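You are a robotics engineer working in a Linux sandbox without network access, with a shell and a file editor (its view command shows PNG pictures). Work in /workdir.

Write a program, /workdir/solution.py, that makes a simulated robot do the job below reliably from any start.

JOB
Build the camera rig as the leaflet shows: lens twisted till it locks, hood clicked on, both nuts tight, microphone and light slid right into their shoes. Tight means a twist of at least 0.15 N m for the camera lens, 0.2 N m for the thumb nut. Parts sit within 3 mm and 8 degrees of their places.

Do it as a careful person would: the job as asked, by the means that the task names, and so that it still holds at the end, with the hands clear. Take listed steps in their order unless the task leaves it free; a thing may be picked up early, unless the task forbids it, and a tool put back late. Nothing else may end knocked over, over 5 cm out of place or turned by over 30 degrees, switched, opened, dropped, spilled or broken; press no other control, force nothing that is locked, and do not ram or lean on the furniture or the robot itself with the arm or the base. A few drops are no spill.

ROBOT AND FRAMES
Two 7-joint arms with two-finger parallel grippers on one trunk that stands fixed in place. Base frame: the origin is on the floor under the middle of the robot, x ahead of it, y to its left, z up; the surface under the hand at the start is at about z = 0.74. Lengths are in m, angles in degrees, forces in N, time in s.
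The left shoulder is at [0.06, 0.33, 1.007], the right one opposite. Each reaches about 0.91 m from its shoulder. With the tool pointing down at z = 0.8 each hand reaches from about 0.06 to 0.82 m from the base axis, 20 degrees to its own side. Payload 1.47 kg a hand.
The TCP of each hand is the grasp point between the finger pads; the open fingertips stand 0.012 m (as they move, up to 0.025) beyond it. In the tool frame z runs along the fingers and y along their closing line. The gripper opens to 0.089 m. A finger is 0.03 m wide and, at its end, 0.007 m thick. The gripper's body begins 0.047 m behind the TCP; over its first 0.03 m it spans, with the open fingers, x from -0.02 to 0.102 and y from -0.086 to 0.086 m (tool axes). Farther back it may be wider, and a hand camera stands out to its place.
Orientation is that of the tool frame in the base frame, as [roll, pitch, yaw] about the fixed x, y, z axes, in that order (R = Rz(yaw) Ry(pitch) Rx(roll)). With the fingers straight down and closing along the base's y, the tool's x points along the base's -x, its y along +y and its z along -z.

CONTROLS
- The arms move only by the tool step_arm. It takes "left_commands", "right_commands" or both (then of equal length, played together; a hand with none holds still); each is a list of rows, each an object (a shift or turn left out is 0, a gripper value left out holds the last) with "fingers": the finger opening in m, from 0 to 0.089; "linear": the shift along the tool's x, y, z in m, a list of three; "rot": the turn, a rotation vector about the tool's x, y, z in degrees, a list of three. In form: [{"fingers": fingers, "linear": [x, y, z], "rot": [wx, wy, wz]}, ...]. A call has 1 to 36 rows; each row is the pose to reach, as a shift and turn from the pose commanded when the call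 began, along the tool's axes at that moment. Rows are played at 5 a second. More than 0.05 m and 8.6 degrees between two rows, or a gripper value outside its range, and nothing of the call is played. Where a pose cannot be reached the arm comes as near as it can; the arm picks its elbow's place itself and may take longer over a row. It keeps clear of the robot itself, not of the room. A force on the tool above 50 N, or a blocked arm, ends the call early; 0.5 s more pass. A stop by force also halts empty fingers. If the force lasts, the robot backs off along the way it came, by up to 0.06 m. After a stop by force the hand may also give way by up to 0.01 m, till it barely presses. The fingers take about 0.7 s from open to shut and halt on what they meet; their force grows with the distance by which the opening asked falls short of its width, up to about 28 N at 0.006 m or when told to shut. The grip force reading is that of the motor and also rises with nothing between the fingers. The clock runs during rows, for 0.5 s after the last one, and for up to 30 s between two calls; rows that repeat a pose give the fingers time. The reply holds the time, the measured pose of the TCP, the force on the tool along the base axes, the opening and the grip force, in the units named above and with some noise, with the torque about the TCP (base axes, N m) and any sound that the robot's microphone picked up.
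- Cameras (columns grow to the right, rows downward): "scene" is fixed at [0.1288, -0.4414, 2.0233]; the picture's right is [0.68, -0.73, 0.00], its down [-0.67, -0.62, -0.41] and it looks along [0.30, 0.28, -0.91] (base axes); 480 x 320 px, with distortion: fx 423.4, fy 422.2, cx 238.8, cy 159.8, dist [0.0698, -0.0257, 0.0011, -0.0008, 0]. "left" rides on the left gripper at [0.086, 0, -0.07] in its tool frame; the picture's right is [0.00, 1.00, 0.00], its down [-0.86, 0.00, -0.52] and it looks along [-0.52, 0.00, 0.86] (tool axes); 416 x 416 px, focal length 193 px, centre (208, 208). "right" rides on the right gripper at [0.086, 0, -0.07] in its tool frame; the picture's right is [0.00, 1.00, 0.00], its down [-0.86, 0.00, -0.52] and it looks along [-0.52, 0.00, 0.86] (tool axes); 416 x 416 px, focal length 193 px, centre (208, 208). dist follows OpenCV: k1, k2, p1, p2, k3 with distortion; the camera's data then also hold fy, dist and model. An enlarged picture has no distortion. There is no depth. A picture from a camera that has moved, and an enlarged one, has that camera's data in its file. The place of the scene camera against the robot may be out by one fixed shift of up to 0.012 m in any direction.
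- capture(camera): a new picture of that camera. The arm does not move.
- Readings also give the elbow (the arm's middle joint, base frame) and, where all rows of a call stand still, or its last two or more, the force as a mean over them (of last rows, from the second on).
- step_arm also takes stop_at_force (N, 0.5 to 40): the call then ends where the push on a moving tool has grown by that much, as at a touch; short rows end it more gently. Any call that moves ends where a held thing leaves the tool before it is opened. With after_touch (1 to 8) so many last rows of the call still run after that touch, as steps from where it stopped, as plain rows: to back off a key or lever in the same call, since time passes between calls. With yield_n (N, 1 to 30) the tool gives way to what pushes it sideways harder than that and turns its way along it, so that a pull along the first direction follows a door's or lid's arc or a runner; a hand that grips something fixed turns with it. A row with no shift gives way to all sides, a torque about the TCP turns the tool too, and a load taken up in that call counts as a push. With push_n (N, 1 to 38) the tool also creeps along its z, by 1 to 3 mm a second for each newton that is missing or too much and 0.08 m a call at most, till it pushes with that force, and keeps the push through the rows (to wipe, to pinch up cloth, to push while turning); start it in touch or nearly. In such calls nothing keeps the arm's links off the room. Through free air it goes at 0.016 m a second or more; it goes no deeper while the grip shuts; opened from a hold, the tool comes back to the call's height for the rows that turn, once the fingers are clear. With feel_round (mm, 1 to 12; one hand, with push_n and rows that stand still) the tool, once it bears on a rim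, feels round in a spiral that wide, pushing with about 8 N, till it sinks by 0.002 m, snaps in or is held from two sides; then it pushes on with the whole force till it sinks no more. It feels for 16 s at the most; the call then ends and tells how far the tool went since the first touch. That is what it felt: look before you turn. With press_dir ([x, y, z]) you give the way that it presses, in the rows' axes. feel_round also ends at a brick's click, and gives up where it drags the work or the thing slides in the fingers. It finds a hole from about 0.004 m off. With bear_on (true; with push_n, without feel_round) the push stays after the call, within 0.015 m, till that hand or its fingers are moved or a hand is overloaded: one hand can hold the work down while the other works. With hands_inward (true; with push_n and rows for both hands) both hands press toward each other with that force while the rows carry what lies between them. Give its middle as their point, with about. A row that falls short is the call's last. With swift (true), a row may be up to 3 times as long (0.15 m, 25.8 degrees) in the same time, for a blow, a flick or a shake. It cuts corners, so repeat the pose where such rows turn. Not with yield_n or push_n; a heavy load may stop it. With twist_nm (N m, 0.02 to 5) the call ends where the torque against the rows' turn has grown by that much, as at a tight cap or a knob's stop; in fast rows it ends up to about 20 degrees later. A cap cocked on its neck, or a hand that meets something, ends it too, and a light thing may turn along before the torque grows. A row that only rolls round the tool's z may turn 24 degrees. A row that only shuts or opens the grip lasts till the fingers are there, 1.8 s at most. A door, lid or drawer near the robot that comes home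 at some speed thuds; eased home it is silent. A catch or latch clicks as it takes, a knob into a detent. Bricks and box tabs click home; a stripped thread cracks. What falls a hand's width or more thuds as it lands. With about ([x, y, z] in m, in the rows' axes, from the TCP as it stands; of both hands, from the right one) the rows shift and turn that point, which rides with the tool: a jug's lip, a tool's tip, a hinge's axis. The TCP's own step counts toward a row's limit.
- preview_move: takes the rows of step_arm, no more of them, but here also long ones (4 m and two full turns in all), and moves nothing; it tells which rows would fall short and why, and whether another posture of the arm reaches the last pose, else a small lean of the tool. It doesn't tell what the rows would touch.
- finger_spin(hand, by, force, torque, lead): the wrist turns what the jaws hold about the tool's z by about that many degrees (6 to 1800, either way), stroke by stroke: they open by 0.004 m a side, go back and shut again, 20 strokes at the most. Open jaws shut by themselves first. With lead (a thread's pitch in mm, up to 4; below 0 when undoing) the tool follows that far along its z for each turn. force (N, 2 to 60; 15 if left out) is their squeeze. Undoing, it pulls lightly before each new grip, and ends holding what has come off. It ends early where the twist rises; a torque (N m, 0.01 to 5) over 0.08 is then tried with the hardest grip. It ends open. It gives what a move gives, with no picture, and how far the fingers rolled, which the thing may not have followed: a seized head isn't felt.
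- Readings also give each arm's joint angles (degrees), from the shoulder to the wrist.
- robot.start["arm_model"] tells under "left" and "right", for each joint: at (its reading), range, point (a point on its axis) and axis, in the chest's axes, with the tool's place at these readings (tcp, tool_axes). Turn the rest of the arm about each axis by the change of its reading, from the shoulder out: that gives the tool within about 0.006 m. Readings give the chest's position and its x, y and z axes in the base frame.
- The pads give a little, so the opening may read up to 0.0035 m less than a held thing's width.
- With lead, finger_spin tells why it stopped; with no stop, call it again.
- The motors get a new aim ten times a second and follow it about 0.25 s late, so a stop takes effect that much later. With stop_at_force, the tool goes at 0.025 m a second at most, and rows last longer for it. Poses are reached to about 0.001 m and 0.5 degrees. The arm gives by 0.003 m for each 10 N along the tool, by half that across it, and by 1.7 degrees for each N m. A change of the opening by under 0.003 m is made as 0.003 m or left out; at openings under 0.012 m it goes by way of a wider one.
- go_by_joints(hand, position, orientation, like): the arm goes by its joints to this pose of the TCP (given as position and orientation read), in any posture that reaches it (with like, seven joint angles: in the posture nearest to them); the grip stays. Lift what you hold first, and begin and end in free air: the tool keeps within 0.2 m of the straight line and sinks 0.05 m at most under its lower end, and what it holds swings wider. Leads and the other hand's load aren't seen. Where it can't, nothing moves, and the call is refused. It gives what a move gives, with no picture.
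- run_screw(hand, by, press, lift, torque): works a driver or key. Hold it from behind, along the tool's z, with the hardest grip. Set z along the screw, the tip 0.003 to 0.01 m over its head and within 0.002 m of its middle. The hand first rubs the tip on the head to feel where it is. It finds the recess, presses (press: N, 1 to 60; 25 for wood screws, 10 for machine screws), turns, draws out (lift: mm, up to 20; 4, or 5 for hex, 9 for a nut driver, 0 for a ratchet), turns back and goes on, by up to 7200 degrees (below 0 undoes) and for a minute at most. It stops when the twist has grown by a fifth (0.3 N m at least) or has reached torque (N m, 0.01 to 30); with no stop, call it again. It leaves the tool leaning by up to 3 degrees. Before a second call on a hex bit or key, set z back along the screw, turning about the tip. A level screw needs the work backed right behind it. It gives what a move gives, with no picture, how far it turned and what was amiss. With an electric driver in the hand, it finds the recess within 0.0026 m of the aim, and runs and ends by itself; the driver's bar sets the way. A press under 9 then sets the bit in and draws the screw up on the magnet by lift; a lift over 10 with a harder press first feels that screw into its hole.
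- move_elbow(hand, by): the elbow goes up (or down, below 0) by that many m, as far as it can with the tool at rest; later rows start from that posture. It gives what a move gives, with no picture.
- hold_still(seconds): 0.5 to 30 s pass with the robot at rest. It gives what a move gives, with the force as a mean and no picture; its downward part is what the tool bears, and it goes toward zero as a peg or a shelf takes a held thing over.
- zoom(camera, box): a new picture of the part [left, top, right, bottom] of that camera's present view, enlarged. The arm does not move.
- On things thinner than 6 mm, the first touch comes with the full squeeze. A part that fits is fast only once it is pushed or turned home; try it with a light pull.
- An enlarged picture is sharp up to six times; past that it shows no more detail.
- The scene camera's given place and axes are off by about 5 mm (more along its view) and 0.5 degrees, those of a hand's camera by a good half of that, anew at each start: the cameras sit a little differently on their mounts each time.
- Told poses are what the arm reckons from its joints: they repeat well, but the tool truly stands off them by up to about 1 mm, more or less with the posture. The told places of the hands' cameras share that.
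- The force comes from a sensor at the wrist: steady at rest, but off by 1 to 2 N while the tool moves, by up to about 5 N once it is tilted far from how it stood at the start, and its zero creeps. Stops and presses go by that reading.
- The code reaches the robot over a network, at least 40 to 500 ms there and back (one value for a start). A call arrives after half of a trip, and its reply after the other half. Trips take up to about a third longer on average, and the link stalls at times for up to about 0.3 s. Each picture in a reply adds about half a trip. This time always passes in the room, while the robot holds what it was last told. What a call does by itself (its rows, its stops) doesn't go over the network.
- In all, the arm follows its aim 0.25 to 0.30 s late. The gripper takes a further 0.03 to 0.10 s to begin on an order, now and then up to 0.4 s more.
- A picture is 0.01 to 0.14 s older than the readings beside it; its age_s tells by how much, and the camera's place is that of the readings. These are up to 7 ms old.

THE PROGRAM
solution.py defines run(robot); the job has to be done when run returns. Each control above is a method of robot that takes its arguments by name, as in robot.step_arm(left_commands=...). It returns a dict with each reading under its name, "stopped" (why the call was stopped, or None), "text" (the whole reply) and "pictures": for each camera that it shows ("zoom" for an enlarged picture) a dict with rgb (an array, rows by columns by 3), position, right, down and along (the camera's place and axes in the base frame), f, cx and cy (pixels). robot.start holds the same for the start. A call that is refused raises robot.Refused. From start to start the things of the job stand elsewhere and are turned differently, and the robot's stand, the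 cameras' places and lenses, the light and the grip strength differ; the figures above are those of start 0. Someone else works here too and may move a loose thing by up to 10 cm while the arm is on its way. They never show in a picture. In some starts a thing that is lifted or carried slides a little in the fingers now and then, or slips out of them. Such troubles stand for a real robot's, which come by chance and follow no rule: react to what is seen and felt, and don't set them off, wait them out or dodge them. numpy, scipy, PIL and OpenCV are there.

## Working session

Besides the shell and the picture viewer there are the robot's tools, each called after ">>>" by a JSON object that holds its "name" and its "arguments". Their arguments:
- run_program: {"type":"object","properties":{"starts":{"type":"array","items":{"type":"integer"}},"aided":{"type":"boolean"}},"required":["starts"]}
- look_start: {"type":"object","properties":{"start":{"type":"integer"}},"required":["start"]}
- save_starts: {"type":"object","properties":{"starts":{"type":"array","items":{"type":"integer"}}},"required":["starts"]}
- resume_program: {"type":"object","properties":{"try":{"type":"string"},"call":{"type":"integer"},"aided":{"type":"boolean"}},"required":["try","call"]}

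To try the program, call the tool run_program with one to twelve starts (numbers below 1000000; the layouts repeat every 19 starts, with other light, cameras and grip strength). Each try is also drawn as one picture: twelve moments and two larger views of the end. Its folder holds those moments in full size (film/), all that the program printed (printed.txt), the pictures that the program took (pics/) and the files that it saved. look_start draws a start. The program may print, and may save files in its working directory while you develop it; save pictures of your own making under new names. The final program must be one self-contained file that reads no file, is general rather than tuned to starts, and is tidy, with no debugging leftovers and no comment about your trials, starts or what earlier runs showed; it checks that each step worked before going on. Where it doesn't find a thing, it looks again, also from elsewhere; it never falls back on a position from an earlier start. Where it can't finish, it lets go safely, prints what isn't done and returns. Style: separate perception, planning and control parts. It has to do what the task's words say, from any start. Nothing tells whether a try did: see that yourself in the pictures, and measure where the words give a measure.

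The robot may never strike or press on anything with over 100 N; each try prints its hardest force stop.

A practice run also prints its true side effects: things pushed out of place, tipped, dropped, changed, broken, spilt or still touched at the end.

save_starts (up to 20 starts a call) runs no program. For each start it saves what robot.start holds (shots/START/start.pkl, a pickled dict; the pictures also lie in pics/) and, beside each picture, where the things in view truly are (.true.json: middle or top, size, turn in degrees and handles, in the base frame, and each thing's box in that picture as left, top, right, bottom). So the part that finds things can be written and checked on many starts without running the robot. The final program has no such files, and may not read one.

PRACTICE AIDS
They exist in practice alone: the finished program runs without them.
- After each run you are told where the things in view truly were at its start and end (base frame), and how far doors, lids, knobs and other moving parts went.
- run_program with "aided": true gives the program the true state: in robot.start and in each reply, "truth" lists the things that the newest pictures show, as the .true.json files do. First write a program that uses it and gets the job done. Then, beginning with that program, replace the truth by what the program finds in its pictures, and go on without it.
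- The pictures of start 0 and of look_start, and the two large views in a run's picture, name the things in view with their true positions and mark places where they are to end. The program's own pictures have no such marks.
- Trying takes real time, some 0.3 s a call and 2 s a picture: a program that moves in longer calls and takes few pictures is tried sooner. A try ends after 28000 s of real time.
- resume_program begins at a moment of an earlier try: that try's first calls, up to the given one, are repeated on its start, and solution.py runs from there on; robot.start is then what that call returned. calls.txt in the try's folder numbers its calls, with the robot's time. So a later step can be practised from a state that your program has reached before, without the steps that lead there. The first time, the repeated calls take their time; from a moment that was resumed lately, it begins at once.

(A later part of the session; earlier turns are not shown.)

```bash
cd /workdir; cat src/00_head.py src/10_shape.py src/15_things.py
```

```text
"""Builds the camera rig of the leaflet, step by step, with two arms and their hand cameras.

Parts of this file: geometry, models of the things, perception, planning, control, the job.
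Lengths are in metres, angles in degrees, poses are 4 x 4 matrices.
"""
import collections
import contextlib
import functools
import itertools

import cv2
import numpy as np
from scipy import ndimage
from scipy.spatial import ConvexHull, cKDTree
from scipy.spatial.transform import Rotation

MM = 0.001
TABLE_Z = 0.74
EX, EY, EZ = np.eye(3)


class Trouble(Exception):
    """A step did not work as planned."""


class Refusal(Trouble):
    """The robot refused a call; nothing moved."""


# ======================================================================================
# Geometry
# ======================================================================================

def unit(v):
    v = np.asarray(v, float)
    return v / np.maximum(np.linalg.norm(v, axis=-1, keepdims=True), 1e-12)


def pose(rotation=None, position=None):
    t = np.eye(4)
    if rotation is not None:
        t[:3, :3] = rotation
    if position is not None:
        t[:3, 3] = position
    return t


def shift(x=0.0, y=0.0, z=0.0):
    return pose(position=(x, y, z))


def turn(axis, degrees):
    return pose(cv2.Rodrigues(unit(axis) * np.radians(degrees))[0])


def turn_about(point, axis, degrees):
    return shift(*point) @ turn(axis, degrees) @ shift(*-np.asarray(point))


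def inverse(t):
    return pose(t[:3, :3].T, -t[:3, :3].T @ t[:3, 3])


def apply(t, points):
    return np.asarray(points) @ t[:3, :3].T + t[:3, 3]


def rotation_vector(t):
    return Rotation.from_matrix(t[:3, :3]).as_rotvec(degrees=True)


def small_motion(v):
    """The pose for a shift v[:3] and a rotation vector v[3:] in radians."""
    return pose(cv2.Rodrigues(np.array(v[3:6], float))[0], v[:3])


def difference(a, b):
    """Distance and angle between two poses."""
    return np.linalg.norm(a[:3, 3] - b[:3, 3]), np.linalg.norm(rotation_vector(inverse(a) @ b))


def blend(a, b, s):
    step = Rotation.from_rotvec(s * rotation_vector(inverse(a) @ b), degrees=True).as_matrix()
    return pose(a[:3, :3] @ step, (1 - s) * a[:3, 3] + s * b[:3, 3])


def flat_pose(x, y, yaw, z=TABLE_Z):
    return shift(x, y, z) @ turn(EZ, yaw)


def yaw_of(t):
    return np.degrees(np.arctan2(t[1, 0], t[0, 0]))


def wrap(angle, period=360.0):
    return (angle + period / 2) % period - period / 2


def frame(y_axis, z_axis, position=(0, 0, 0)):
    z = unit(z_axis)
    x = unit(np.cross(y_axis, z))
    return pose(np.column_stack([x, np.cross(z, x), z]), position)


def raised(t, height):
    return shift(z=height) @ t


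def moved(t, vector):
    return shift(*vector) @ t


def angle_between(a, b):
    return np.degrees(np.arccos(np.clip(unit(a) @ unit(b), -1, 1)))

# ======================================================================================
# Models of the things
# ======================================================================================

class Shape:
    """A thing as convex solids (which hide and collide) and edges (which are seen); built in mm."""

    SPACING = 1.5

    def __init__(self):
        self.solids, self.paints, self.colour = [], [], "dark"
        self.edges = np.zeros((0, 10))
        self.flanks = np.zeros((0, 8))

    def paint(self, colour):
        """Sets the colour of the solids that are added from here on."""
        self.colour = colour
        return self

    def solid(self, corners, at=np.eye(4)):
        self.solids.append(apply(at, np.asarray(corners, float) * MM))
        self.paints.append(self.colour)
        return self

    def _edge(self, points, tangents, outward, rounding, at):
        ones = np.ones((len(points), 1))
        rows = np.hstack([apply(at, points * MM), ones * tangents @ at[:3, :3].T,
                          ones * outward @ at[:3, :3].T, ones * rounding * MM])
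        self.edges = np.vstack([self.edges, rows])

    def line(self, a, b, outward=(0, 0, 0), rounding=0.0, at=np.eye(4)):
        a, b = np.array(a, float), np.array(b, float)
        length = np.linalg.norm(b - a)
        n = max(1, int(round(length / (self.SPACING * (1 + length / 150)))) - 1)
        s = (np.arange(n)[:, None] + 1) / (n + 1)
        self._edge(a + s * (b - a), unit(b - a), unit(outward), rounding, at)
        return self

    def circle(self, radius, z, at=np.eye(4)):
        a = np.linspace(0, 2 * np.pi, max(20, int(2 * np.pi * radius / self.SPACING)), endpoint=False)
        c, s = np.cos(a), np.sin(a)
        self._edge(np.column_stack([radius * c, radius * s, z + 0 * a]), np.column_stack([-s, c, 0 * a]),
                   np.zeros(3), 0.0, at)
        return self

    def box(self, xs, ys, zs, rounding=0.0, seen=True, at=np.eye(4)):
        low, high = np.sort([xs, ys, zs], 1).T
        middle, half = (low + high) / 2, (high - low) / 2 - rounding
        signs = np.array(list(itertools.product((-1, 1), repeat=3)))
        self.solid([middle + s * (half + rounding * e) for s in signs for e in np.eye(3)], at)
        for s, e in itertools.product(signs, np.eye(3)):
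            if seen and s @ e < 0:
                self.line(middle + s * half, middle + (s + 2 * e) * half, s + e, rounding, at)
        return self

    def prism(self, polygon, z0, z1, at=np.eye(4)):
        self.solid([(*p, z) for p in polygon for z in (z0, z1)], at)
        for a, b in zip(polygon, polygon[1:] + polygon[:1]):
            self.line((*a, z0), (*b, z0), at=at).line((*a, z1), (*b, z1), at=at).line((*a, z0), (*a, z1), at=at)
        return self

    def turned(self, profile, bore=0.0, at=np.eye(4)):
        """A convex body of revolution about z from (radius, z) pairs, with a bore if it is a ring."""
        a = np.linspace(0, 2 * np.pi, 25)
        rays = np.column_stack([np.cos(a), np.sin(a)])
        if bore:
            section = profile + [(bore + 0.3, profile[0][1]), (bore + 0.3, profile[-1][1])]
            for k in range(0, 24, 2):
                self.solid([(*(r * e), z) for r, z in section for e in rays[k:k + 3]], at)
        else:
            self.solid([(*(r * e), z) for r, z in profile for e in rays[1:]], at)
        for (r0, z0), (r1, z1) in zip(profile, profile[1:]):
            n = max(1, int(round((z1 - z0) / self.SPACING)))
            rows = [[*apply(at, (0, 0, (z0 + s * (z1 - z0)) * MM)), *at[:3, 2], (r0 + s * (r1 - r0)) * MM,
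                     (r0 - r1) / (z1 - z0)] for s in (np.arange(n) + 0.5) / n]
            self.flanks = np.vstack([self.flanks, rows])
        return self

    def cylinder(self, radius, z0, z1, bore=0.0, at=np.eye(4)):
        self.turned([(radius, z0), (radius, z1)], bore, at)
        for r, z in itertools.product([radius, bore] if bore else [radius], (z0, z1)):
            self.circle(r, z, at)
        return self

    def planes(self):
        """The faces of all solids as rows (normal, offset), and where each solid's rows begin."""
        faces = [np.unique(ConvexHull(s).equations.round(6), axis=0) for s in self.solids]
        return np.vstack(faces), np.cumsum([0] + [len(f) for f in faces[:-1]])

    def cloud(self):
        """Points all over the solids' faces."""
        points, spacing = [], 4 * MM
        for solid in self.solids:
            for a, b, c in solid[ConvexHull(solid).simplices]:
                n = int(max(np.linalg.norm(b - a), np.linalg.norm(c - a)) / spacing) + 1
                u, v = np.nonzero(np.add.outer(np.arange(n + 1), np.arange(n + 1)) <= n)
                points.append(a + np.outer(u / n, b - a) + np.outer(v / n, c - a))
        points = np.vstack(points)
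        points = points[np.argsort(-np.linalg.norm(points - points.mean(0), axis=1))]
        return points[np.unique(np.round(points / spacing), axis=0, return_index=True)[1]]

    def crossings(self, points, eyes, grown=0.0):
        """For each point and solid, how far along the line to the eye it leaves the solid; 0 if it misses."""
        planes, first = self.planes
        height = (points @ planes[:, :3].T + planes[:, 3] - grown).astype(np.float32)
        climb = ((eyes - points) @ planes[:, :3].T).astype(np.float32)
        meet = -height / np.where(np.abs(climb) < 1e-9, 1e-9, climb)
        enter = np.maximum.reduceat(np.where(climb <= -1e-9, meet, 0), first, axis=1)
        leave = np.minimum.reduceat(np.where(climb > -1e-9, meet, 1), first, axis=1)
        return np.where(np.maximum(enter, 0) < np.minimum(leave, 1), leave, 0)

    def holds(self, points):
        """Which points lie well inside the solids."""
        return self.crossings(points, points + MM * EZ, -MM).any(1)

    def hides(self, points, eye, grown):
        """Which points lie behind the solids, grown by that much, as seen from the eye."""
        corners = np.vstack(self.solids)
        ray = np.where(eye == points, 1e-9, eye - points)
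        ends = np.stack([corners.min(0) - abs(grown) - points, corners.max(0) + abs(grown) - points]) / ray
        hidden = np.maximum(ends.min(0).max(1), 0) < np.minimum(ends.max(0).min(1), 1)
        if hidden.any():
            hidden[hidden] = self.crossings(points[hidden], eye, grown).any(1)
        return hidden

    def contours(self, eye):
        """All points that may make an edge from the eye, the directions across them, and which do."""
        p, outward, rounding = self.edges[:, :3], self.edges[:, 6:9], self.edges[:, 9:]
        across = np.cross(self.edges[:, 3:6], unit(p - eye))
        oblique = np.linalg.norm(across, axis=1) > 0.25
        across = unit(across)
        side = np.sum(across * outward, 1, keepdims=True)
        on_contour = np.abs(side) > 0.72
        points, normals = [p + rounding * np.where(on_contour, across * np.sign(side), outward)], [across]
        valid = [oblique & (on_contour | (rounding < 0.7 * MM))[:, 0]]
        centre, axis, radius, slope = np.split(self.flanks, [3, 6, 7], axis=1)
        height = np.sum((eye - centre) * axis, 1, keepdims=True)
        radial = eye - centre - height * axis
        c = (radius - slope * height) / np.maximum(np.linalg.norm(radial, axis=1, keepdims=True), 1e-9)
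        for way in (-1, 1):
            e = c * unit(radial) + way * np.sqrt(np.maximum(1 - c * c, 0)) * np.cross(axis, unit(radial))
            points.append(centre + radius * e)
            normals.append(unit(e + slope * axis))
            valid.append(np.abs(c[:, 0]) < 0.9)
        return np.vstack(points), np.vstack(normals), np.concatenate(valid)

    def outline(self, eye):
        """The edge points that show from the eye, each with the direction across its edge."""
        points, normals, keep = self.contours(eye)
        keep[keep] = ~self.hides(points[keep], eye, -0.25 * MM)
        return points[keep], normals[keep]



ALONG_X = pose(np.column_stack([EY, EZ, EX]))
ALONG_Y = pose(np.column_stack([EX, EZ, -EY]))
SIDES = (-1, 1)


def base_shape():
    s = Shape().paint("slate").box((-130, 130), (-52.5, 52.5), (1, 13), 2.6).paint("red")
    section = [(0, 13), (4, 13), (4, 21.75), (1.4, 21.75), (0, 18.55)]
    for y, half_x, half_y, arm in ((-17.5, 56.5, 22.5, 12), (32.5, 34.5, 11.5, 8)):
        for i, j in itertools.product(SIDES, SIDES):
            s.prism([(i * (half_x + u), z) for u, z in section], -y - j * (half_y - arm), -y - j * (half_y + 4), ALONG_Y)
            s.prism([(y + j * (half_y + u), z) for u, z in section], i * (half_x - arm), i * (half_x + 4), ALONG_X)
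    for i in SIDES:
        at = shift(i * 0.108, -0.0175)
        s.paint("metal").turned([(3.8, 13), (3.8, 105.2), (3, 106.8)], at=at).circle(3.8, 13, at).circle(3, 106.8, at)
    return s


def camera_shape():
    s = Shape().paint("metal").box((-56, 56), (-33, 33), (0, 44), 4)
    s.paint("dark").box((-56, 56), (-22.5, 10.5), (4, 44.1), seen=False)
    for y in (-22.5, 10.5):
        s.line((-52, y, 44.1), (52, y, 44.1))
    s.box((-9, 9), (-6, 6), (44, 44.4))
    for x, radius, height in ((-42, 4.6, 35), (-25, 7.5, 34.5), (36, 8.5, 34.5)):
        s.cylinder(radius, 33, height, at=shift(x * MM, 0, 0.022) @ turn(EX, -90))
    return s.paint("metal").cylinder(27, 44, 50, 20.3)


def lens_shape():
    s = Shape().paint("metal").cylinder(20, 0, 4.8)
    s.paint("dark").cylinder(27, 4.8, 40.8).turned([(27.4, 17.3), (27.4, 32.3)]).cylinder(24.4, 40.8, 46.5)
    s.paint("red").cylinder(27.1, 35.6, 37.6)
    return s.circle(23.2, 47.3).paint("glass").cylinder(17.9, 47.2, 47.4)


def hood_shape():
    return Shape().cylinder(28.95, 0, 21.8, 24.85)


def battery_shape():
    s = Shape().paint("blue").box((-33.9, 33.9), (-10.9, 10.9), (0, 50), 2.7).paint("print")
    return s.box((-25, 25), (-11, 11), (29.5, 37.5), seen=False)


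def grip_shape():
    s = Shape().paint("wood").turned([(14.1, 0), (16.1, 18.5), (16.85, 37), (16.1, 55.5), (14.1, 73.8)])
    return s.circle(14.1, 0).circle(14.1, 73.8).circle(4.25, 0).circle(4.25, 73.8)


def bar_shape():
    s = Shape().paint("slate").box((-125, 125), (-25, 25), (0, 8.9), 0.65).paint("metal")
    for i in SIDES:
        s.circle(4.45, 0, shift(i * 0.108)).circle(4.45, 8.9, shift(i * 0.108))
        at = shift(i * 0.048)
        s.box((-14.6, 14.6), (20.4, 24.3), (8.9, 15.7), at=at)
        for k in SIDES:
            s.prism([(k * 14.6, -1), (k * 14.6, 20.4), (k * 6.8, 20.4), (k * 6.8, 3.2), (k * 8.8, -1)], 12.6, 15.7, at)
            s.box((k * 10.6, k * 14.6), (-1, 20.4), (8.9, 12.6), seen=False, at=at)
            s.line((k * 14.6, -1, 8.9), (k * 14.6, 20.4, 8.9), at=at)
    return s


def nut_shape():
    return Shape().paint("red").cylinder(13.45, 0, 13.8).circle(4.15, 0).circle(4.15, 13.8)


def foot_shape(y):
    outline = [(-10, y - 10), (10, y - 10), (10, y + 8.5), (8.5, y + 10), (-8.5, y + 10), (-10, y + 8.5)]
    return Shape().prism(outline, 0, 3).box((-6, 6), (y - 7.3, y + 7.3), (3, 13.4))


def microphone_shape():
    at = shift(z=0.0233) @ turn(EX, -90)
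    s = foot_shape(3.3).cylinder(9.9, 7.35, 39.1, at=at).paint("red").cylinder(10, 12.1, 15.4, at=at)
    foam = [(6.55, -38.9), (9.75, -38), (12.1, -35.7), (12.95, -32.5), (12.95, 5.3), (12.5, 6.7), (11.6, 7.35)]
    return s.paint("foam").turned(foam, at=at)


def light_shape():
    s = foot_shape(-0.3).box((-34.9, 34.9), (-4.3, 11.6), (13.2, 59.8), 1.7)
    s.paint("panel").box((-30.3, 30.3), (-4.5, -4.3), (17, 58)).paint("dark")
    s.box((-34.9, 34.9), (-11.9, -4.3), (13.2, 17))
    for i in SIDES:
        s.box((i * 31.8, i * 34.9), (-11.9, -4.3), (17, 51.6)).box((i * 28.2, i * 31.8), (-11.9, -8.9), (17, 49.6))
    return s


def filter_shape():
    plate = [(-28, 0), (28, 0), (30.9, 2.9), (30.9, 43.6), (-30.9, 43.6), (-30.9, 2.9)]
    return Shape().paint("amber").prism(plate, -1.6, 1.6, ALONG_Y).box((-11.6, 11.6), (-1.6, 1.6), (43.6, 59.4))


def filter_in_block_shape():
    return filter_shape().paint("wood").box((-42, 42), (-18, 18), (-4, 14), seen=False)


def finger_tip(gap):
    """How far the fingertips stand beyond the TCP at an opening."""
    return np.sqrt(0.055 ** 2 - (gap / 2 - 0.008935) ** 2) - 0.030039


def gripper_boxes(gap):
    """The +y half of the gripper as boxes in the tool frame: x, y and z spans and a margin, in mm."""
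    g, t = gap / 2 / MM, finger_tip(gap) / MM
    return [((-16, 16), (g, g + 6.5), (t - 42, t - 3), 1), ((-13, 13), (g, g + 6.5), (t - 3, t), 1),
            ((-8, 8), (g + 6, g + 13), (t - 45, t - 9), 1.5), ((-14, 14), (g, g + 20), (t - 60, t - 42), 3),
            ((-8, 8), (g, g + 32), (t - 72, t - 52), 4), ((-8, 8), (min(g, 14), g + 44), (t - 104, t - 64), 5),
            ((-24, 24), (0, 51), (-80, -47), 5), ((-38, 38), (0, 51), (-150, -80), 6),
            ((-57, -33), (0, 16), (-122, -84), 6), ((70, 106), (0, 14), (-105, -66), 6),
            ((30, 90), (0, 14), (-135, -95), 6), ((-42, 42), (0, 42), (-290, -150), 8)]


@functools.cache
def gripper_shape(gap):
    s = Shape()
    for (xs, ys, zs, _), side in itertools.product(gripper_boxes(gap)[:7], SIDES):
        s.box(xs, side * np.array(ys), zs, seen=False)
    return s


class Pinch:
    """A pair of opposite faces to take a thing by; in mm.

    The fingertips pass the middle by one of the depths. The cost marks pinches that hold less well. The
    tool may come from the angles round the pinch's axis, and lean about the thing's x.
    """

    def __init__(self, middle, axis, width, depths, cost=0.0, angles=range(-165, 181, 15), leans=(0,)):
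        self.middle, self.axis, self.width = np.array(middle) * MM, axis, width * MM
        self.depths, self.cost, self.angles, self.leans = np.array(depths) * MM, cost, angles, leans


class Kind:
    """A kind of part: its shape, its pinches, its symmetry about z, and the ways it can rest.

    The first rest is the one it is laid out in: raised by its holder, if it has one, which may hide some of it.
    The leanings are all attitudes, some degrees apart, for when it lies on other things.
    """

    def __init__(self, shape, pinches, fold=1, tipped=(), holder=0.0, with_holder=None):
        self.shape, self.pinches, self.fold = shape, pinches, fold
        self.holder, self.with_holder = holder, with_holder
        self.round = fold > 2
        self.cloud = shape.cloud
        corners = np.vstack(shape.solids)
        self.middle = (corners.min(0) + corners.max(0)) / 2
        self.radius = np.linalg.norm(corners - self.middle, axis=1).max()
        self.twins = [turn(EZ, 360 * k / fold) for k in range(fold)]
        self.rests = [shift(z=holder)] + [self.lying(turn(axis, degrees)) for axis, degrees in tipped]
        farthest = max([abs(degrees) for _, degrees in tipped], default=0)
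        self.leanings = [self.lying(turn(EX, tilt) @ turn(EZ, spin)) for tilt in range(0, farthest + 18, 18)
                         for spin in np.arange(0, 1 if self.round else 360 / fold, 18 / max(np.sin(np.radians(tilt)), 0.05))]
        self.two_ended = self.round and farthest == 90

    def alike(self, where):
        """The poses that are all the same as one; what is alike at both ends may be taken either way once it is tipped."""
        ends = (0, 180) if self.two_ended and where[2, 2] < 0.7 else (0,)
        return [where @ turn_about(self.middle, EX, end) @ twin for end in ends for twin in self.twins]

    def lying(self, attitude):
        rest = attitude @ shift(*-self.middle)
        return raised(rest, -apply(rest, self.cloud)[:, 2].min())

    def shape_at(self, resting):
        in_holder = resting[2, 2] > 0.97 and (resting[2, 3] + 0.004) % TABLE_Z < 0.012
        return self.with_holder if self.with_holder and in_holder else self.shape


def make_kinds():
    return {
        "base": Kind(base_shape(), [Pinch((0, 30.5, 17), EX, 77, (3.4,))]),
        "battery": Kind(battery_shape(), [Pinch((0, 0, 34), EY, 22, (8,)), Pinch((0, 0, 34), EX, 68, (8,), 0.5),
                                          Pinch((0, 0, 25), EX, 68, (2, 7), 1), Pinch((0, 0, 25), EZ, 50, (7,), 1)],
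                        2, [(EX, 90), (EY, 90)]),
        "camera": Kind(camera_shape(), [Pinch((5.5, 0, 26), EY, 66, (12,)), Pinch((-45, 19, 22), EZ, 44, (11,)),
                                        Pinch((45, 19, 22), EZ, 44, (11,)), Pinch((-45, -19, 22), EZ, 44, (11,), 1),
                                        Pinch((45, -19, 22), EZ, 44, (11,), 1)],
                       1, [(EX, 90), (EX, -90), (EX, 180), (EY, 90), (EY, -90)]),
        "lens": Kind(lens_shape(), [Pinch((0, 0, 27), EY, 54, (12, 7))], 12, [(EX, 90), (EX, 180)]),
        "hood": Kind(hood_shape(), [Pinch((0, 0, 14), EY, 58, (9, 6, 2.5))], 12, [(EX, 90)]),
        "grip": Kind(grip_shape(), [Pinch((0, 0, 42), EY, 32, (11, 8))], 12, [(EX, 90)]),
        "bar": Kind(bar_shape(), [Pinch((0, 0, 4.5), EY, 50, (2.5,), 2)]
                    + [Pinch((x, 0, 4.5), EY, 50, (7.5, 5), abs(x) / 40, range(-30, 31, 15), (0, -8, 8, -15, 15))
                       for x in (0, -24, 24, -48, 48)],
                    1, [(EX, 0), (EX, 180)], 0.014),
        "nut": Kind(nut_shape(), [Pinch((0, 0, 8), EY, 27, (4.5,))], 12, [(EX, 90)]),
        "microphone": Kind(microphone_shape(), [Pinch((0, -6, 23.3), EX, 26, (9, 4))], 1, [(EY, 95), (EY, -95)]),
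        "light": Kind(light_shape(), [Pinch((0, 0, 30), EX, 70, (13, 4, -6)), Pinch((0, 3.6, 46), EY, 16, (8,), 1)],
                      1, [(EX, 90), (EX, -90), (EY, 90), (EY, -90), (EX, 180)]),
        "filter": Kind(filter_shape(), [Pinch((0, 0, 53), EY, 3.2, (6.5,)), Pinch((0, 0, 53), EX, 23.2, (6.5,), 1.5)],
                       2, [(EX, 90)], 0.004, filter_in_block_shape()),
    }


class Thing:
    """One part and what is known of it.

    Its seat is its place on its host, the part that takes it; entry leads from there to where it first enters
    the host. Its carrier is the hand that holds it, the host it has entered, or None if it lies loose; local
    is its pose on that carrier. It is done once its joint has been finished and checked.
    """

    def __init__(self, name, kind, host=None, seat=None, entry=None):
        self.name, self.kind, self.host, self.seat, self.entry = name, kind, host, seat, entry
        self.carrier, self.local, self.width = None, np.eye(4), None
        self.found, self.done, self.last_seen = False, False, None

    @property
    def pose(self):
        return self.local if self.carrier is None else self.carrier.pose @ self.local

    @property
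    def fitted(self):
        return isinstance(self.carrier, Thing)

    @property
    def shape(self):
        return self.kind.shape if self.carrier else self.kind.shape_at(self.local)

    @property
    def known(self):
        return self.carrier.known if self.fitted else self.found

    def lose(self):
        self.last_seen = self.middle()
        self.local, self.carrier, self.found, self.done = self.pose, None, False, False

    def take(self, hand, where):
        self.put(where, hand)
        self.width = hand.gap

    def put(self, where, carrier=None):
        self.carrier, self.found = carrier, True
        self.local = where if carrier is None else inverse(carrier.pose) @ where

    def propped(self):
        """Whether it lies on something other than the table or its own holder."""
        middle, up = self.middle()[2] - TABLE_Z, self.pose[2, :3]
        return not any(abs(apply(rest, self.kind.middle)[2] - middle) < 4 * MM and
                       any(angle_between((rest @ twin)[2, :3], up) < 16 for twin in self.kind.twins) for rest in self.kind.rests)

    def ground(self):
        """Keeps a loose thing from being reckoned lower than the table."""
        self.put(raised(self.pose, max(TABLE_Z - self.cloud()[:, 2].min(), 0) * (not self.kind.holder)))

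    def depth(self):
        return self.carrier.depth() + 1 if self.fitted else 0

    def middle(self):
        return apply(self.pose, self.kind.middle)

    def cloud(self):
        return apply(self.pose, self.shape.cloud)

    def surroundings(self):
        return self.middle() + 1.15 * (self.cloud() - self.middle()) + 0.012 * unit(self.cloud() - self.middle())

    def goal(self):
        return self.host.pose @ self.seat

    def misfit(self):
        """How far it is from its seat: along its way in, across that, and in degrees."""
        offset, outward = inverse(self.goal()) @ self.pose, unit(self.entry)
        gap = apply(offset, self.kind.middle) - self.kind.middle
        angle = angle_between(offset[:3, 2], EZ) if self.kind.round else min(
            difference(offset, twin)[1] for twin in self.kind.twins)
        return gap @ outward, np.linalg.norm(np.cross(gap, outward)), angle

    def has_entered(self):
        return np.all(np.less(self.misfit(), (np.linalg.norm(self.entry), 3 * MM, 8)))

    def is_home(self):
        return np.all(np.less(self.misfit(), (2 * MM, 2.5 * MM, 6)))


class Hand:
    """One arm's last readings. aim is the pose it was last told, mount the told place of its camera in the
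    tool frame, flaw how the camera truly sits against that, and tint how it shows the gripper's grey."""

    def __init__(self, name):
        self.name, self.side = name, 1 if name == "left" else -1
        self.pose = self.aim = self.joints = self.gap = self.force = self.torque = self.mount = self.other = None
        self.flaw, self.tint = np.eye(4), None

    def moment(self, point, axis):
        """The torque on the hand about an axis through a point."""
        return (self.torque + np.cross(self.pose[:3, 3] - point, self.force)) @ axis


class World:
    """All that is known: hands, parts, points on other things (clutter) and points of bare table.

    On the base, x runs along it and -y is the lens side.
    """

    def __init__(self):
        self.hands = left, right = Hand("left"), Hand("right")
        left.other, right.other = right, left
        self.clutter, self.bare = np.zeros((0, 3)), np.zeros((0, 2))
        kinds, self.things = make_kinds(), {}
        for name, host, seat, entry in [
                ("base", None, None, 0),
                ("battery", "base", shift(0, 0.0325, 0.013), 7 * EZ),
                ("camera", "base", shift(0, 0.0045, 0.046) @ turn(EX, 90), 7 * EY),
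                ("lens", "camera", shift(z=0.0452), 4 * EZ),
                ("hood", "lens", shift(z=0.041), 5 * EZ),
                ("left grip", "base", shift(-0.108, -0.0175, 0.013), 90 * EZ),
                ("right grip", "base", shift(0.108, -0.0175, 0.013), 90 * EZ),
                ("bar", "base", shift(0, -0.0175, 0.087), 18 * EZ),
                ("left nut", "base", shift(-0.108, -0.0175, 0.096), 9 * EZ),
                ("right nut", "base", shift(0.108, -0.0175, 0.096), 9 * EZ),
                ("microphone", "bar", shift(-0.048, 0.0071, 0.009), -17 * EY),
                ("light", "bar", shift(0.048, 0.0107, 0.009), -17 * EY),
                ("filter", "light", shift(0, -0.0065, 0.017), 30 * EZ)]:
            self.things[name] = Thing(name, kinds[name.split()[-1]], self.things.get(host), seat, entry * MM)
        self.base = self.things["base"]

    def known(self):
        return [thing for thing in self.things.values() if thing.known]

    def lost(self):
        return [thing for thing in self.things.values() if not thing.known and not thing.fitted]

    def loose(self):
        return [thing for thing in self.known() if thing.carrier is None]

    def movable(self):
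        """The parts that a knock could shift: loose ones, and fitted ones that nothing holds fast."""
        held_by = {"lens": "lens", "hood": "hood", "camera": "bar", "grip": "bar", "bar": "left nut", "nut": "bar"}
        fast = [t for t in self.known() for name, holder in held_by.items() if t.name.endswith(name) and self.things[holder].done]
        return [t for t in self.known() if t.host and (t.carrier is None or t.done and t not in fast)]

    def riders(self, host):
        """All that is fitted to a thing, or to that again."""
        direct = [thing for thing in self.things.values() if thing.carrier is host]
        return direct + [rider for thing in direct for rider in self.riders(thing)]

    def load(self, hand):
        return next((thing for thing in self.things.values() if thing.carrier is hand), None)

    def pair_up(self):
        """Of two loose parts alike, the one farther left is to go left."""
        for kind in ("grip", "nut"):
            left, right = self.things["left " + kind], self.things["right " + kind]
            if left in self.loose() and right in self.loose() and left.middle()[1] < right.middle()[1]:
                left.local, right.local = right.local, left.local
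```

```bash
cd /workdir; cat src/30_vision.py src/32_fit.py
```

```text
# ======================================================================================
# Perception: pictures and the fitting of edges
# ======================================================================================

# Spans of brightness, redness and blueness of each paint, as logarithms against the table's colour.
PAINTS = {
    "table": ((-0.3, 0.25), (-0.03, 0.04), (-0.05, 0.025)),
    "dark": ((-4, -0.75), (-0.06, 0.08), (-0.06, 0.07)),
    "slate": ((-0.85, -0.28), (-0.08, 0.0), (0.055, 0.15)),
    "foam": ((-1.2, -0.55), (-0.06, 0.02), (0.0, 0.09)),
    "metal": ((-0.8, 0.8), (-0.06, 0.01), (0.02, 0.1)),
    "panel": ((-1.2, 0.3), (-0.02, 0.1), (-0.2, 0.0)),
    "glass": ((-1.5, -0.6), (-0.8, -0.15), (0.12, 0.34)),
    "blue": ((-1.2, 0.0), (-0.6, -0.08), (0.2, 0.8)),
    "red": ((-1.6, 0.1), (0.25, 1.6), (-0.1, 0.1)),
    "wood": ((-1.3, -0.1), (0.18, 0.35), (-0.45, -0.15)),
    "amber": ((-1.1, 0.0), (0.34, 0.65), (-1.4, -0.4)),
}
LAYERS = [*PAINTS, "print"]


def camera_pose(picture):
    axes = np.column_stack([picture["right"], picture["down"], picture["along"]])
    return pose(Rotation.from_matrix(axes).as_matrix(), picture["position"])


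class View:
    """A picture of a hand's camera.

    told is the camera's pose as the robot gives it, error the known part of the arm's error in that, and
    doubt the size of the rest in mm. grippers are the shapes and poses of the hands when it was taken.
    """

    def __init__(self, picture, hand, grippers):
        self.hand, self.grippers, self.told = hand, grippers, camera_pose(picture)
        self.error, self.doubt = np.eye(4), 0.5
        self.rgb = np.asarray(picture["rgb"])
        self.image = cv2.GaussianBlur(np.sqrt(self.rgb.astype(np.float32) + 4) * 16, (0, 0), 0.7)
        self.f = float(picture["f"])
        self.centre = np.array([picture["cx"], picture["cy"]], float) - 0.5

    @property
    def camera(self):
        return self.told @ self.hand.flaw @ self.error

    def project(self, points):
        """Pixels of points given in the camera's frame."""
        return points[..., :2] / np.maximum(points[..., 2:], 1e-3) * self.f + self.centre

    def holds(self, pixels, margin=0):
        size = np.array(self.rgb.shape[1::-1]) - 1
        return ((pixels >= margin) & (pixels <= size - margin)).all(-1)

    def stamp(self, mask, corners, value):
        """Fills in the pixels that a convex solid covers."""
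        corners = apply(inverse(self.camera), corners)
        if corners[:, 2].min() > 0.01:
            cv2.fillConvexPoly(mask, cv2.convexHull(self.project(corners).round().astype(np.int32)), value)

    def open_pixels(self):
        """Which pixels show the room and not a gripper."""
        mask = np.ones(self.rgb.shape[:2], np.uint8)
        for shape, at in self.grippers:
            for solid in shape.solids:
                self.stamp(mask, apply(at, solid), 0)
        mask[int(self.centre[1] + 0.7 * self.f):] = 0
        return cv2.erode(mask, np.ones((11, 11), np.uint8))

    def paints(self):
        """How well each pixel matches each paint, from 0 to 1; print is told by its many edges."""
        rgb = cv2.GaussianBlur(self.rgb.astype(np.float32), (0, 0), 0.8) + 8
        pixels = rgb[self.open_pixels > 0]
        grey = pixels[np.ptp(np.log(pixels / self.hand.tint), axis=1) < 0.1]
        table = np.median(grey[grey.mean(1) > 0.7 * np.percentile(grey.mean(1), 97)], 0) if len(grey) else 2 * self.hand.tint
        rgb = rgb / np.float32(table)
        features = np.log(np.dstack([rgb.mean(2), rgb[..., 0] / rgb[..., 1], rgb[..., 2] / rgb[..., 1]]))
        excess = [(features - np.clip(features, *spans.T)) / np.float32((0.12, 0.04, 0.022))
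                  for spans in np.float32(list(PAINTS.values()))]
        busy = np.minimum(2 * cv2.GaussianBlur(np.max(self.edge_maps, 0), (0, 0), 3), 1)
        return np.array([*np.exp(-0.5 * np.sum(np.square(excess), 3)), busy])

    def explained(self, things):
        """How well each pixel matches a paint that one of the things has there."""
        masks = np.zeros(self.paints.shape, np.uint8)
        for thing in things:
            for solid, paint in zip(thing.shape.solids, thing.shape.paints):
                self.stamp(masks[LAYERS.index(paint)], apply(thing.pose, solid), 1)
        return np.max(masks * self.paints, 0)

    def homography(self, plane):
        """Takes the coordinates (u, v, 1) of a plane, given by its two steps and its origin, to pixels."""
        camera = self.camera
        lens = np.array([[self.f, 0, self.centre[0]], [0, self.f, self.centre[1]], [0, 0, 1]])
        return lens @ camera[:3, :3].T @ np.column_stack([plane[0], plane[1], plane[2] - camera[:3, 3]])

    def sample(self, image, pixels):
        pixels = pixels.astype(np.float32)
        return cv2.remap(image, pixels[..., 0], pixels[..., 1], cv2.INTER_LINEAR, borderMode=cv2.BORDER_REPLICATE)

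    def edge_maps(self):
        """How clear an edge each pixel is, from 0 to 1, across each of eight directions."""
        down, right = np.gradient(cv2.GaussianBlur(self.image, (0, 0), 0.8), axis=(0, 1))
        slopes = [np.linalg.norm(right * np.cos(a) + down * np.sin(a), axis=2) for a in np.arange(8) * np.pi / 8]
        return [np.clip((2 * slopes[k] - slopes[k - 4]) / 6 - 0.3, 0, 1).astype(np.float32) for k in range(8)]

    def edge_strength(self, pixels, normals, blur):
        """The edge maps at sets of pixels, each pixel in the direction of its normal."""
        directions = np.round(np.arctan2(normals[:, 1], normals[:, 0]) / (np.pi / 8)).astype(int) % 8
        strength = np.zeros(pixels.shape[:2], np.float32)
        for k in np.unique(directions):
            edges = cv2.GaussianBlur(self.edge_maps[k], (0, 0), 0.7 * blur)
            strength[:, directions == k] = self.sample(np.sqrt(edges), pixels[:, directions == k])
        return strength * self.holds(pixels)


class Outline:
    """The edges of one shape in one view.

    placing(x) is the shape's pose in the camera's frame; it depends on the unknowns x that are listed.
    """

    CONTRAST = 2.0

    def __init__(self, view, shape, placing, unknowns, covers):
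        self.view, self.shape, self.placing, self.unknowns, self.covers = view, shape, placing, unknowns, covers

    def trace(self, x):
        """Works out which edge points show when the unknowns are x."""
        t = self.placing(x)
        points, across = self.shape.outline(inverse(t)[:3, 3])
        seen = apply(t, points)
        keep = self.view.holds(self.view.project(seen), 4) & (seen[:, 2] > 0.03)
        for shape, at in self.covers:
            if keep.any():
                keep[keep] = ~shape.hides(apply(inverse(at), seen[keep]), inverse(at)[:3, 3], 1.0 * MM)
        self.points, seen = points[keep], seen[keep]
        self.normals = unit((across[keep] @ t[:3, :3].T)[:, :2])
        self.scale = self.view.f / seen[:, 2]

    def pixels(self, x):
        return self.view.project(apply(self.placing(x), self.points))

    def search(self, x, reach):
        """Finds for each point the picture's edge within that many metres across it."""
        start = self.pixels(x)
        self.found = start
        self.strength = self.hits = np.zeros(len(start))
        if not len(start):
            return
        window = np.maximum(reach * self.scale, 1.5)[:, None]
        half = int(min(window.max(), 60)) + 2
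        steps = np.arange(-half, half + 1.0)
        line = start[:, None] + steps[:, None] * self.normals[:, None]
        side = self.normals[:, None, ::-1] * (1, -1)
        profile = sum(self.view.sample(self.view.image, line + k * side) for k in (-1.5, 0, 1.5)) / 3
        slope = np.linalg.norm(np.gradient(profile, axis=1), axis=2) / np.sqrt(3)
        left, middle, right = slope[:, :-2], slope[:, 1:-1], slope[:, 2:]
        peak = (middle >= left) & (middle > right) & (np.abs(steps[1:-1]) <= window)
        merit = peak * np.sqrt(middle) * np.exp(-(steps[1:-1] / window) ** 2)
        pick = np.arange(len(start)), merit.argmax(1)
        a, b, c = left[pick], middle[pick], right[pick]
        offset = steps[1:-1][pick[1]] + np.clip(0.5 * (c - a) / np.maximum(2 * b - a - c, 1e-6), -0.5, 0.5)
        self.found = start + offset[:, None] * self.normals
        self.strength = (merit[pick] > 0) * np.clip((b - 0.4 * self.CONTRAST) / self.CONTRAST, 0, 1)

    def misfit(self, x):
        """How far each point is from its edge, in metres."""
        return np.sum((self.pixels(x) - self.found) * self.normals, 1) / self.scale

    def slopes(self, x, spread):
        """How the misfits change with each unknown, counted in its spread."""
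        here, slopes = self.misfit(x), np.zeros((len(self.points), len(x)))
        for k in self.unknowns[spread[self.unknowns] > 0]:
            slopes[:, k] = (self.misfit(x + 1e-3 * spread * (np.arange(len(x)) == k)) - here) / 1e-3
        return slopes


def fit_edges(outlines, spread, reaches):
    """Finds the unknowns that lay the outlines on the pictures' edges.

    spread is how far each unknown may be expected from 0; reaches are the search distances in mm,
    one for each round.
    """
    x, traced = np.zeros(len(spread)), np.inf
    for reach in np.array(reaches) * MM:
        for outline in outlines:
            if reach < 0.6 * traced or reach > 3 * MM:
                outline.trace(x)
            outline.search(x, reach)
        traced = reach if reach < 0.6 * traced else traced
        used = [o for o in outlines if len(o.points)]
        if not used:
            break
        strength = np.concatenate([o.strength for o in used])
        pixel = 1 / np.concatenate([o.scale for o in used])
        r = np.concatenate([o.misfit(x) for o in used])
        jacobian = np.vstack([o.slopes(x, spread) for o in used])
        step = np.zeros(len(x))
        for width in (0.6, 0.45, 0.3, 0.3):
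            outlier = (r + jacobian @ step) / np.hypot(width * reach, 0.5 * pixel)
            weight = strength / (pixel ** 2 + (0.25 * MM) ** 2) / (1 + outlier ** 2) ** 2
            normal = jacobian.T @ (jacobian * weight[:, None]) + np.eye(len(x))
            step = -np.linalg.solve(normal, jacobian.T @ (weight * r) + x / np.maximum(spread, 1e-12))
        x = x + step * spread
        for o in used:
            o.hits = o.strength * (np.abs(o.misfit(x)) < np.hypot(0.4 * MM, 0.9 / o.scale))
    return x


class Freedom:
    """How a thing may lie off its known pose: shifts in mm and turns in degrees, along and about some axes.

    plane names the two shifts and the turn in which it may also have gone far.
    """

    def __init__(self, thing, axes, shifts, turns, plane=None):
        self.thing, self.axes, self.plane = thing, axes, plane
        self.spread = np.concatenate([np.multiply(shifts, MM), np.radians(turns)])

    @classmethod
    def resting(cls, thing, play=3.0):
        if thing.propped():
            return cls.propped(thing, play)
        axes = pose(position=thing.middle() * (1, 1, 0) + TABLE_Z * EZ)
        spin = 0 if thing.kind.round and abs(thing.pose[2, 2]) > 0.99 else np.degrees(play * MM / thing.kind.radius)
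        lean = 2.0 if thing.name == "filter" or thing.pose[2, 2] < 0.9 else 0.15
        return cls(thing, axes, (play, play, 0.5), (lean, lean, spin), [0, 1, 5])

    @classmethod
    def propped(cls, thing, play):
        return cls(thing, pose(position=thing.middle()), [play] * 3, [play] * 3, [0, 1, 5])

    @classmethod
    def seated(cls, thing, play=0.0):
        return cls(thing, thing.pose, [play] * 3, (play, play, 0 if thing.kind.round else play),
                   [0, np.abs(thing.entry).argmax(), 5])

    @classmethod
    def held(cls, thing, play=1.5):
        axes = thing.carrier.pose @ shift(z=0.01)
        return cls(thing, axes, (play, 0.5, play), (0.4 * play, 1.6 * play, 0.4 * play), [0, 2, 4])

    @classmethod
    def askew(cls, thing, play):
        return cls(thing, thing.carrier.pose, [play / 2] * 3, [play] * 3, [0, 2, 5])

    def moves(self, span, degrees):
        """A grid of moves in the plane, up to a span in mm and an angle; also each one's grid indices."""
        count = int(min(np.radians(degrees) * self.thing.kind.radius / (2 * MM), 10)) if self.spread[self.plane[2]] else 0
        grid = np.mgrid[-(span // 2):span // 2 + 1, -(span // 2):span // 2 + 1, -count:count + 1].reshape(3, -1).T
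        vectors = np.zeros((len(grid), 6))
        vectors[:, self.plane] = grid * (2 * MM, 2 * MM, np.radians(degrees) / max(count, 1))
        moves = np.tile(np.eye(4), (len(grid), 1, 1))
        moves[:, :3, :3], moves[:, :3, 3] = Rotation.from_rotvec(vectors[:, 3:]).as_matrix(), vectors[:, :3]
        return self.axes @ moves @ inverse(self.axes), grid


def outline_of(view, thing, covers, placing, unknowns=None):
    others = view.grippers + [(t.shape, t.pose) for t in covers if t is not thing]
    return Outline(view, thing.shape, placing, unknowns, [(shape, inverse(view.camera) @ at) for shape, at in others])


def likely_moves(views, things, covers, moves, grid, count):
    """Of a grid of moves, the few that lay the things' outlines best on the views' edges."""
    scores = np.zeros(len(moves))
    for view, thing in itertools.product(views, things):
        outline = outline_of(view, thing, covers, lambda _: inverse(view.camera) @ thing.pose)
        outline.trace(None)
        if len(outline.points):
            stride = len(outline.points) // 150 + 1
            seen = inverse(view.camera) @ moves @ thing.pose
            pixels = view.project(outline.points[::stride] @ seen[:, :3, :3].transpose(0, 2, 1) + seen[:, None, :3, 3])
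            scores += stride * view.edge_strength(pixels, outline.normals[::stride], np.median(outline.scale) * MM).sum(1)
    chosen = []
    for _ in range(count):
        chosen.append(moves[scores.argmax()])
        scores[np.abs(grid - grid[scores.argmax()]).max(1) < 2] = -np.inf
    return np.array(chosen)


def support(hits, expected=0):
    """The share of an outline's points that lie on edges."""
    return hits.sum() / max(len(hits), expected, 25)


def likeness(views, thing, covers):
    """How well the views show a thing's paints where they should be, from 0 to 1."""
    shape, matches = thing.shape, []
    inside = shape.cloud + 2 * MM * unit(thing.kind.middle - shape.cloud)
    for view in views:
        eye, points = view.camera[:3, 3], apply(thing.pose, inside)
        crossings = shape.crossings(inside, apply(inverse(thing.pose), eye))
        points += crossings.max(1, keepdims=True) * (eye - points)
        pixels = view.project(apply(inverse(view.camera), points))
        shown = view.holds(pixels) & crossings.any(1)
        for other, at in view.grippers + [(t.shape, t.pose) for t in covers if t is not thing]:
            shown &= ~other.hides(apply(inverse(at), points), apply(inverse(at), eye), MM)
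        paints = np.array([LAYERS.index(p) for p in shape.paints])[crossings.argmax(1)]
        matches.append(view.paints[(paints[shown], *pixels[shown, ::-1].round().astype(int).T)])
    return support(np.concatenate(matches))


def fit_things(views, freedoms, reaches, covers=(), calibrate=(), align=False):
    """Moves the things till their edges lie on those of the views; a thing takes along what is fitted to it.

    Each view but the first may be off by its arm's own error, which align corrects for good. The cameras
    of the hands named under calibrate are fitted, too. Gives how well each point of an outline lies on an
    edge, for each thing and (under None) for all of them.
    """
    spreads = {f.thing: f.spread for f in freedoms}
    spreads.update({view: view.doubt * np.repeat((MM, 0.002), 3) for view in views[1:]})
    spreads.update({hand: [2.5 * MM] * 3 + [0.006] * 3 for hand in calibrate})
    spreads = {key: spread for key, spread in spreads.items() if np.any(spread)}
    slots = {key: slice(6 * k, 6 * k + 6) for k, key in enumerate(spreads)}
    axes = {f.thing: (f.axes, inverse(f.axes)) for f in freedoms if f.thing in slots}

    def wobble(key, x):
        return small_motion(x[slots[key]]) if key in slots else np.eye(4)

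    def motion(thing, x):
        own = axes[thing][0] @ wobble(thing, x) @ axes[thing][1] if thing in axes else np.eye(4)
        return motion(thing.carrier, x) @ own if thing.fitted else own

    def outline(view, thing):
        camera, at, keys = view.camera, thing.pose, [view, view.hand, thing]
        while keys[-1].fitted:
            keys.append(keys[-1].carrier)
        return outline_of(view, thing, covers,
                          lambda x: inverse(camera @ wobble(view.hand, x) @ wobble(view, x)) @ motion(thing, x) @ at,
                          np.concatenate([np.r_[slots[key]] for key in keys if key in slots]))

    outlines = {f.thing: [outline(view, f.thing) for view in views] for f in freedoms}
    outlines[None] = sum(outlines.values(), [])
    x = fit_edges(outlines[None], np.concatenate(list(spreads.values())), reaches)
    poses = {thing: motion(thing, x) @ thing.pose for thing in axes}
    for thing in sorted(poses, key=Thing.depth):
        thing.put(poses[thing], thing.carrier)
    for hand in calibrate:
        hand.flaw = hand.flaw @ wobble(hand, x)
    for view in views[1:] if align else ():
        view.error, view.doubt = view.error @ wobble(view, x), 0.05
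    return {thing: np.concatenate([o.hits for o in group]) for thing, group in outlines.items()}
```

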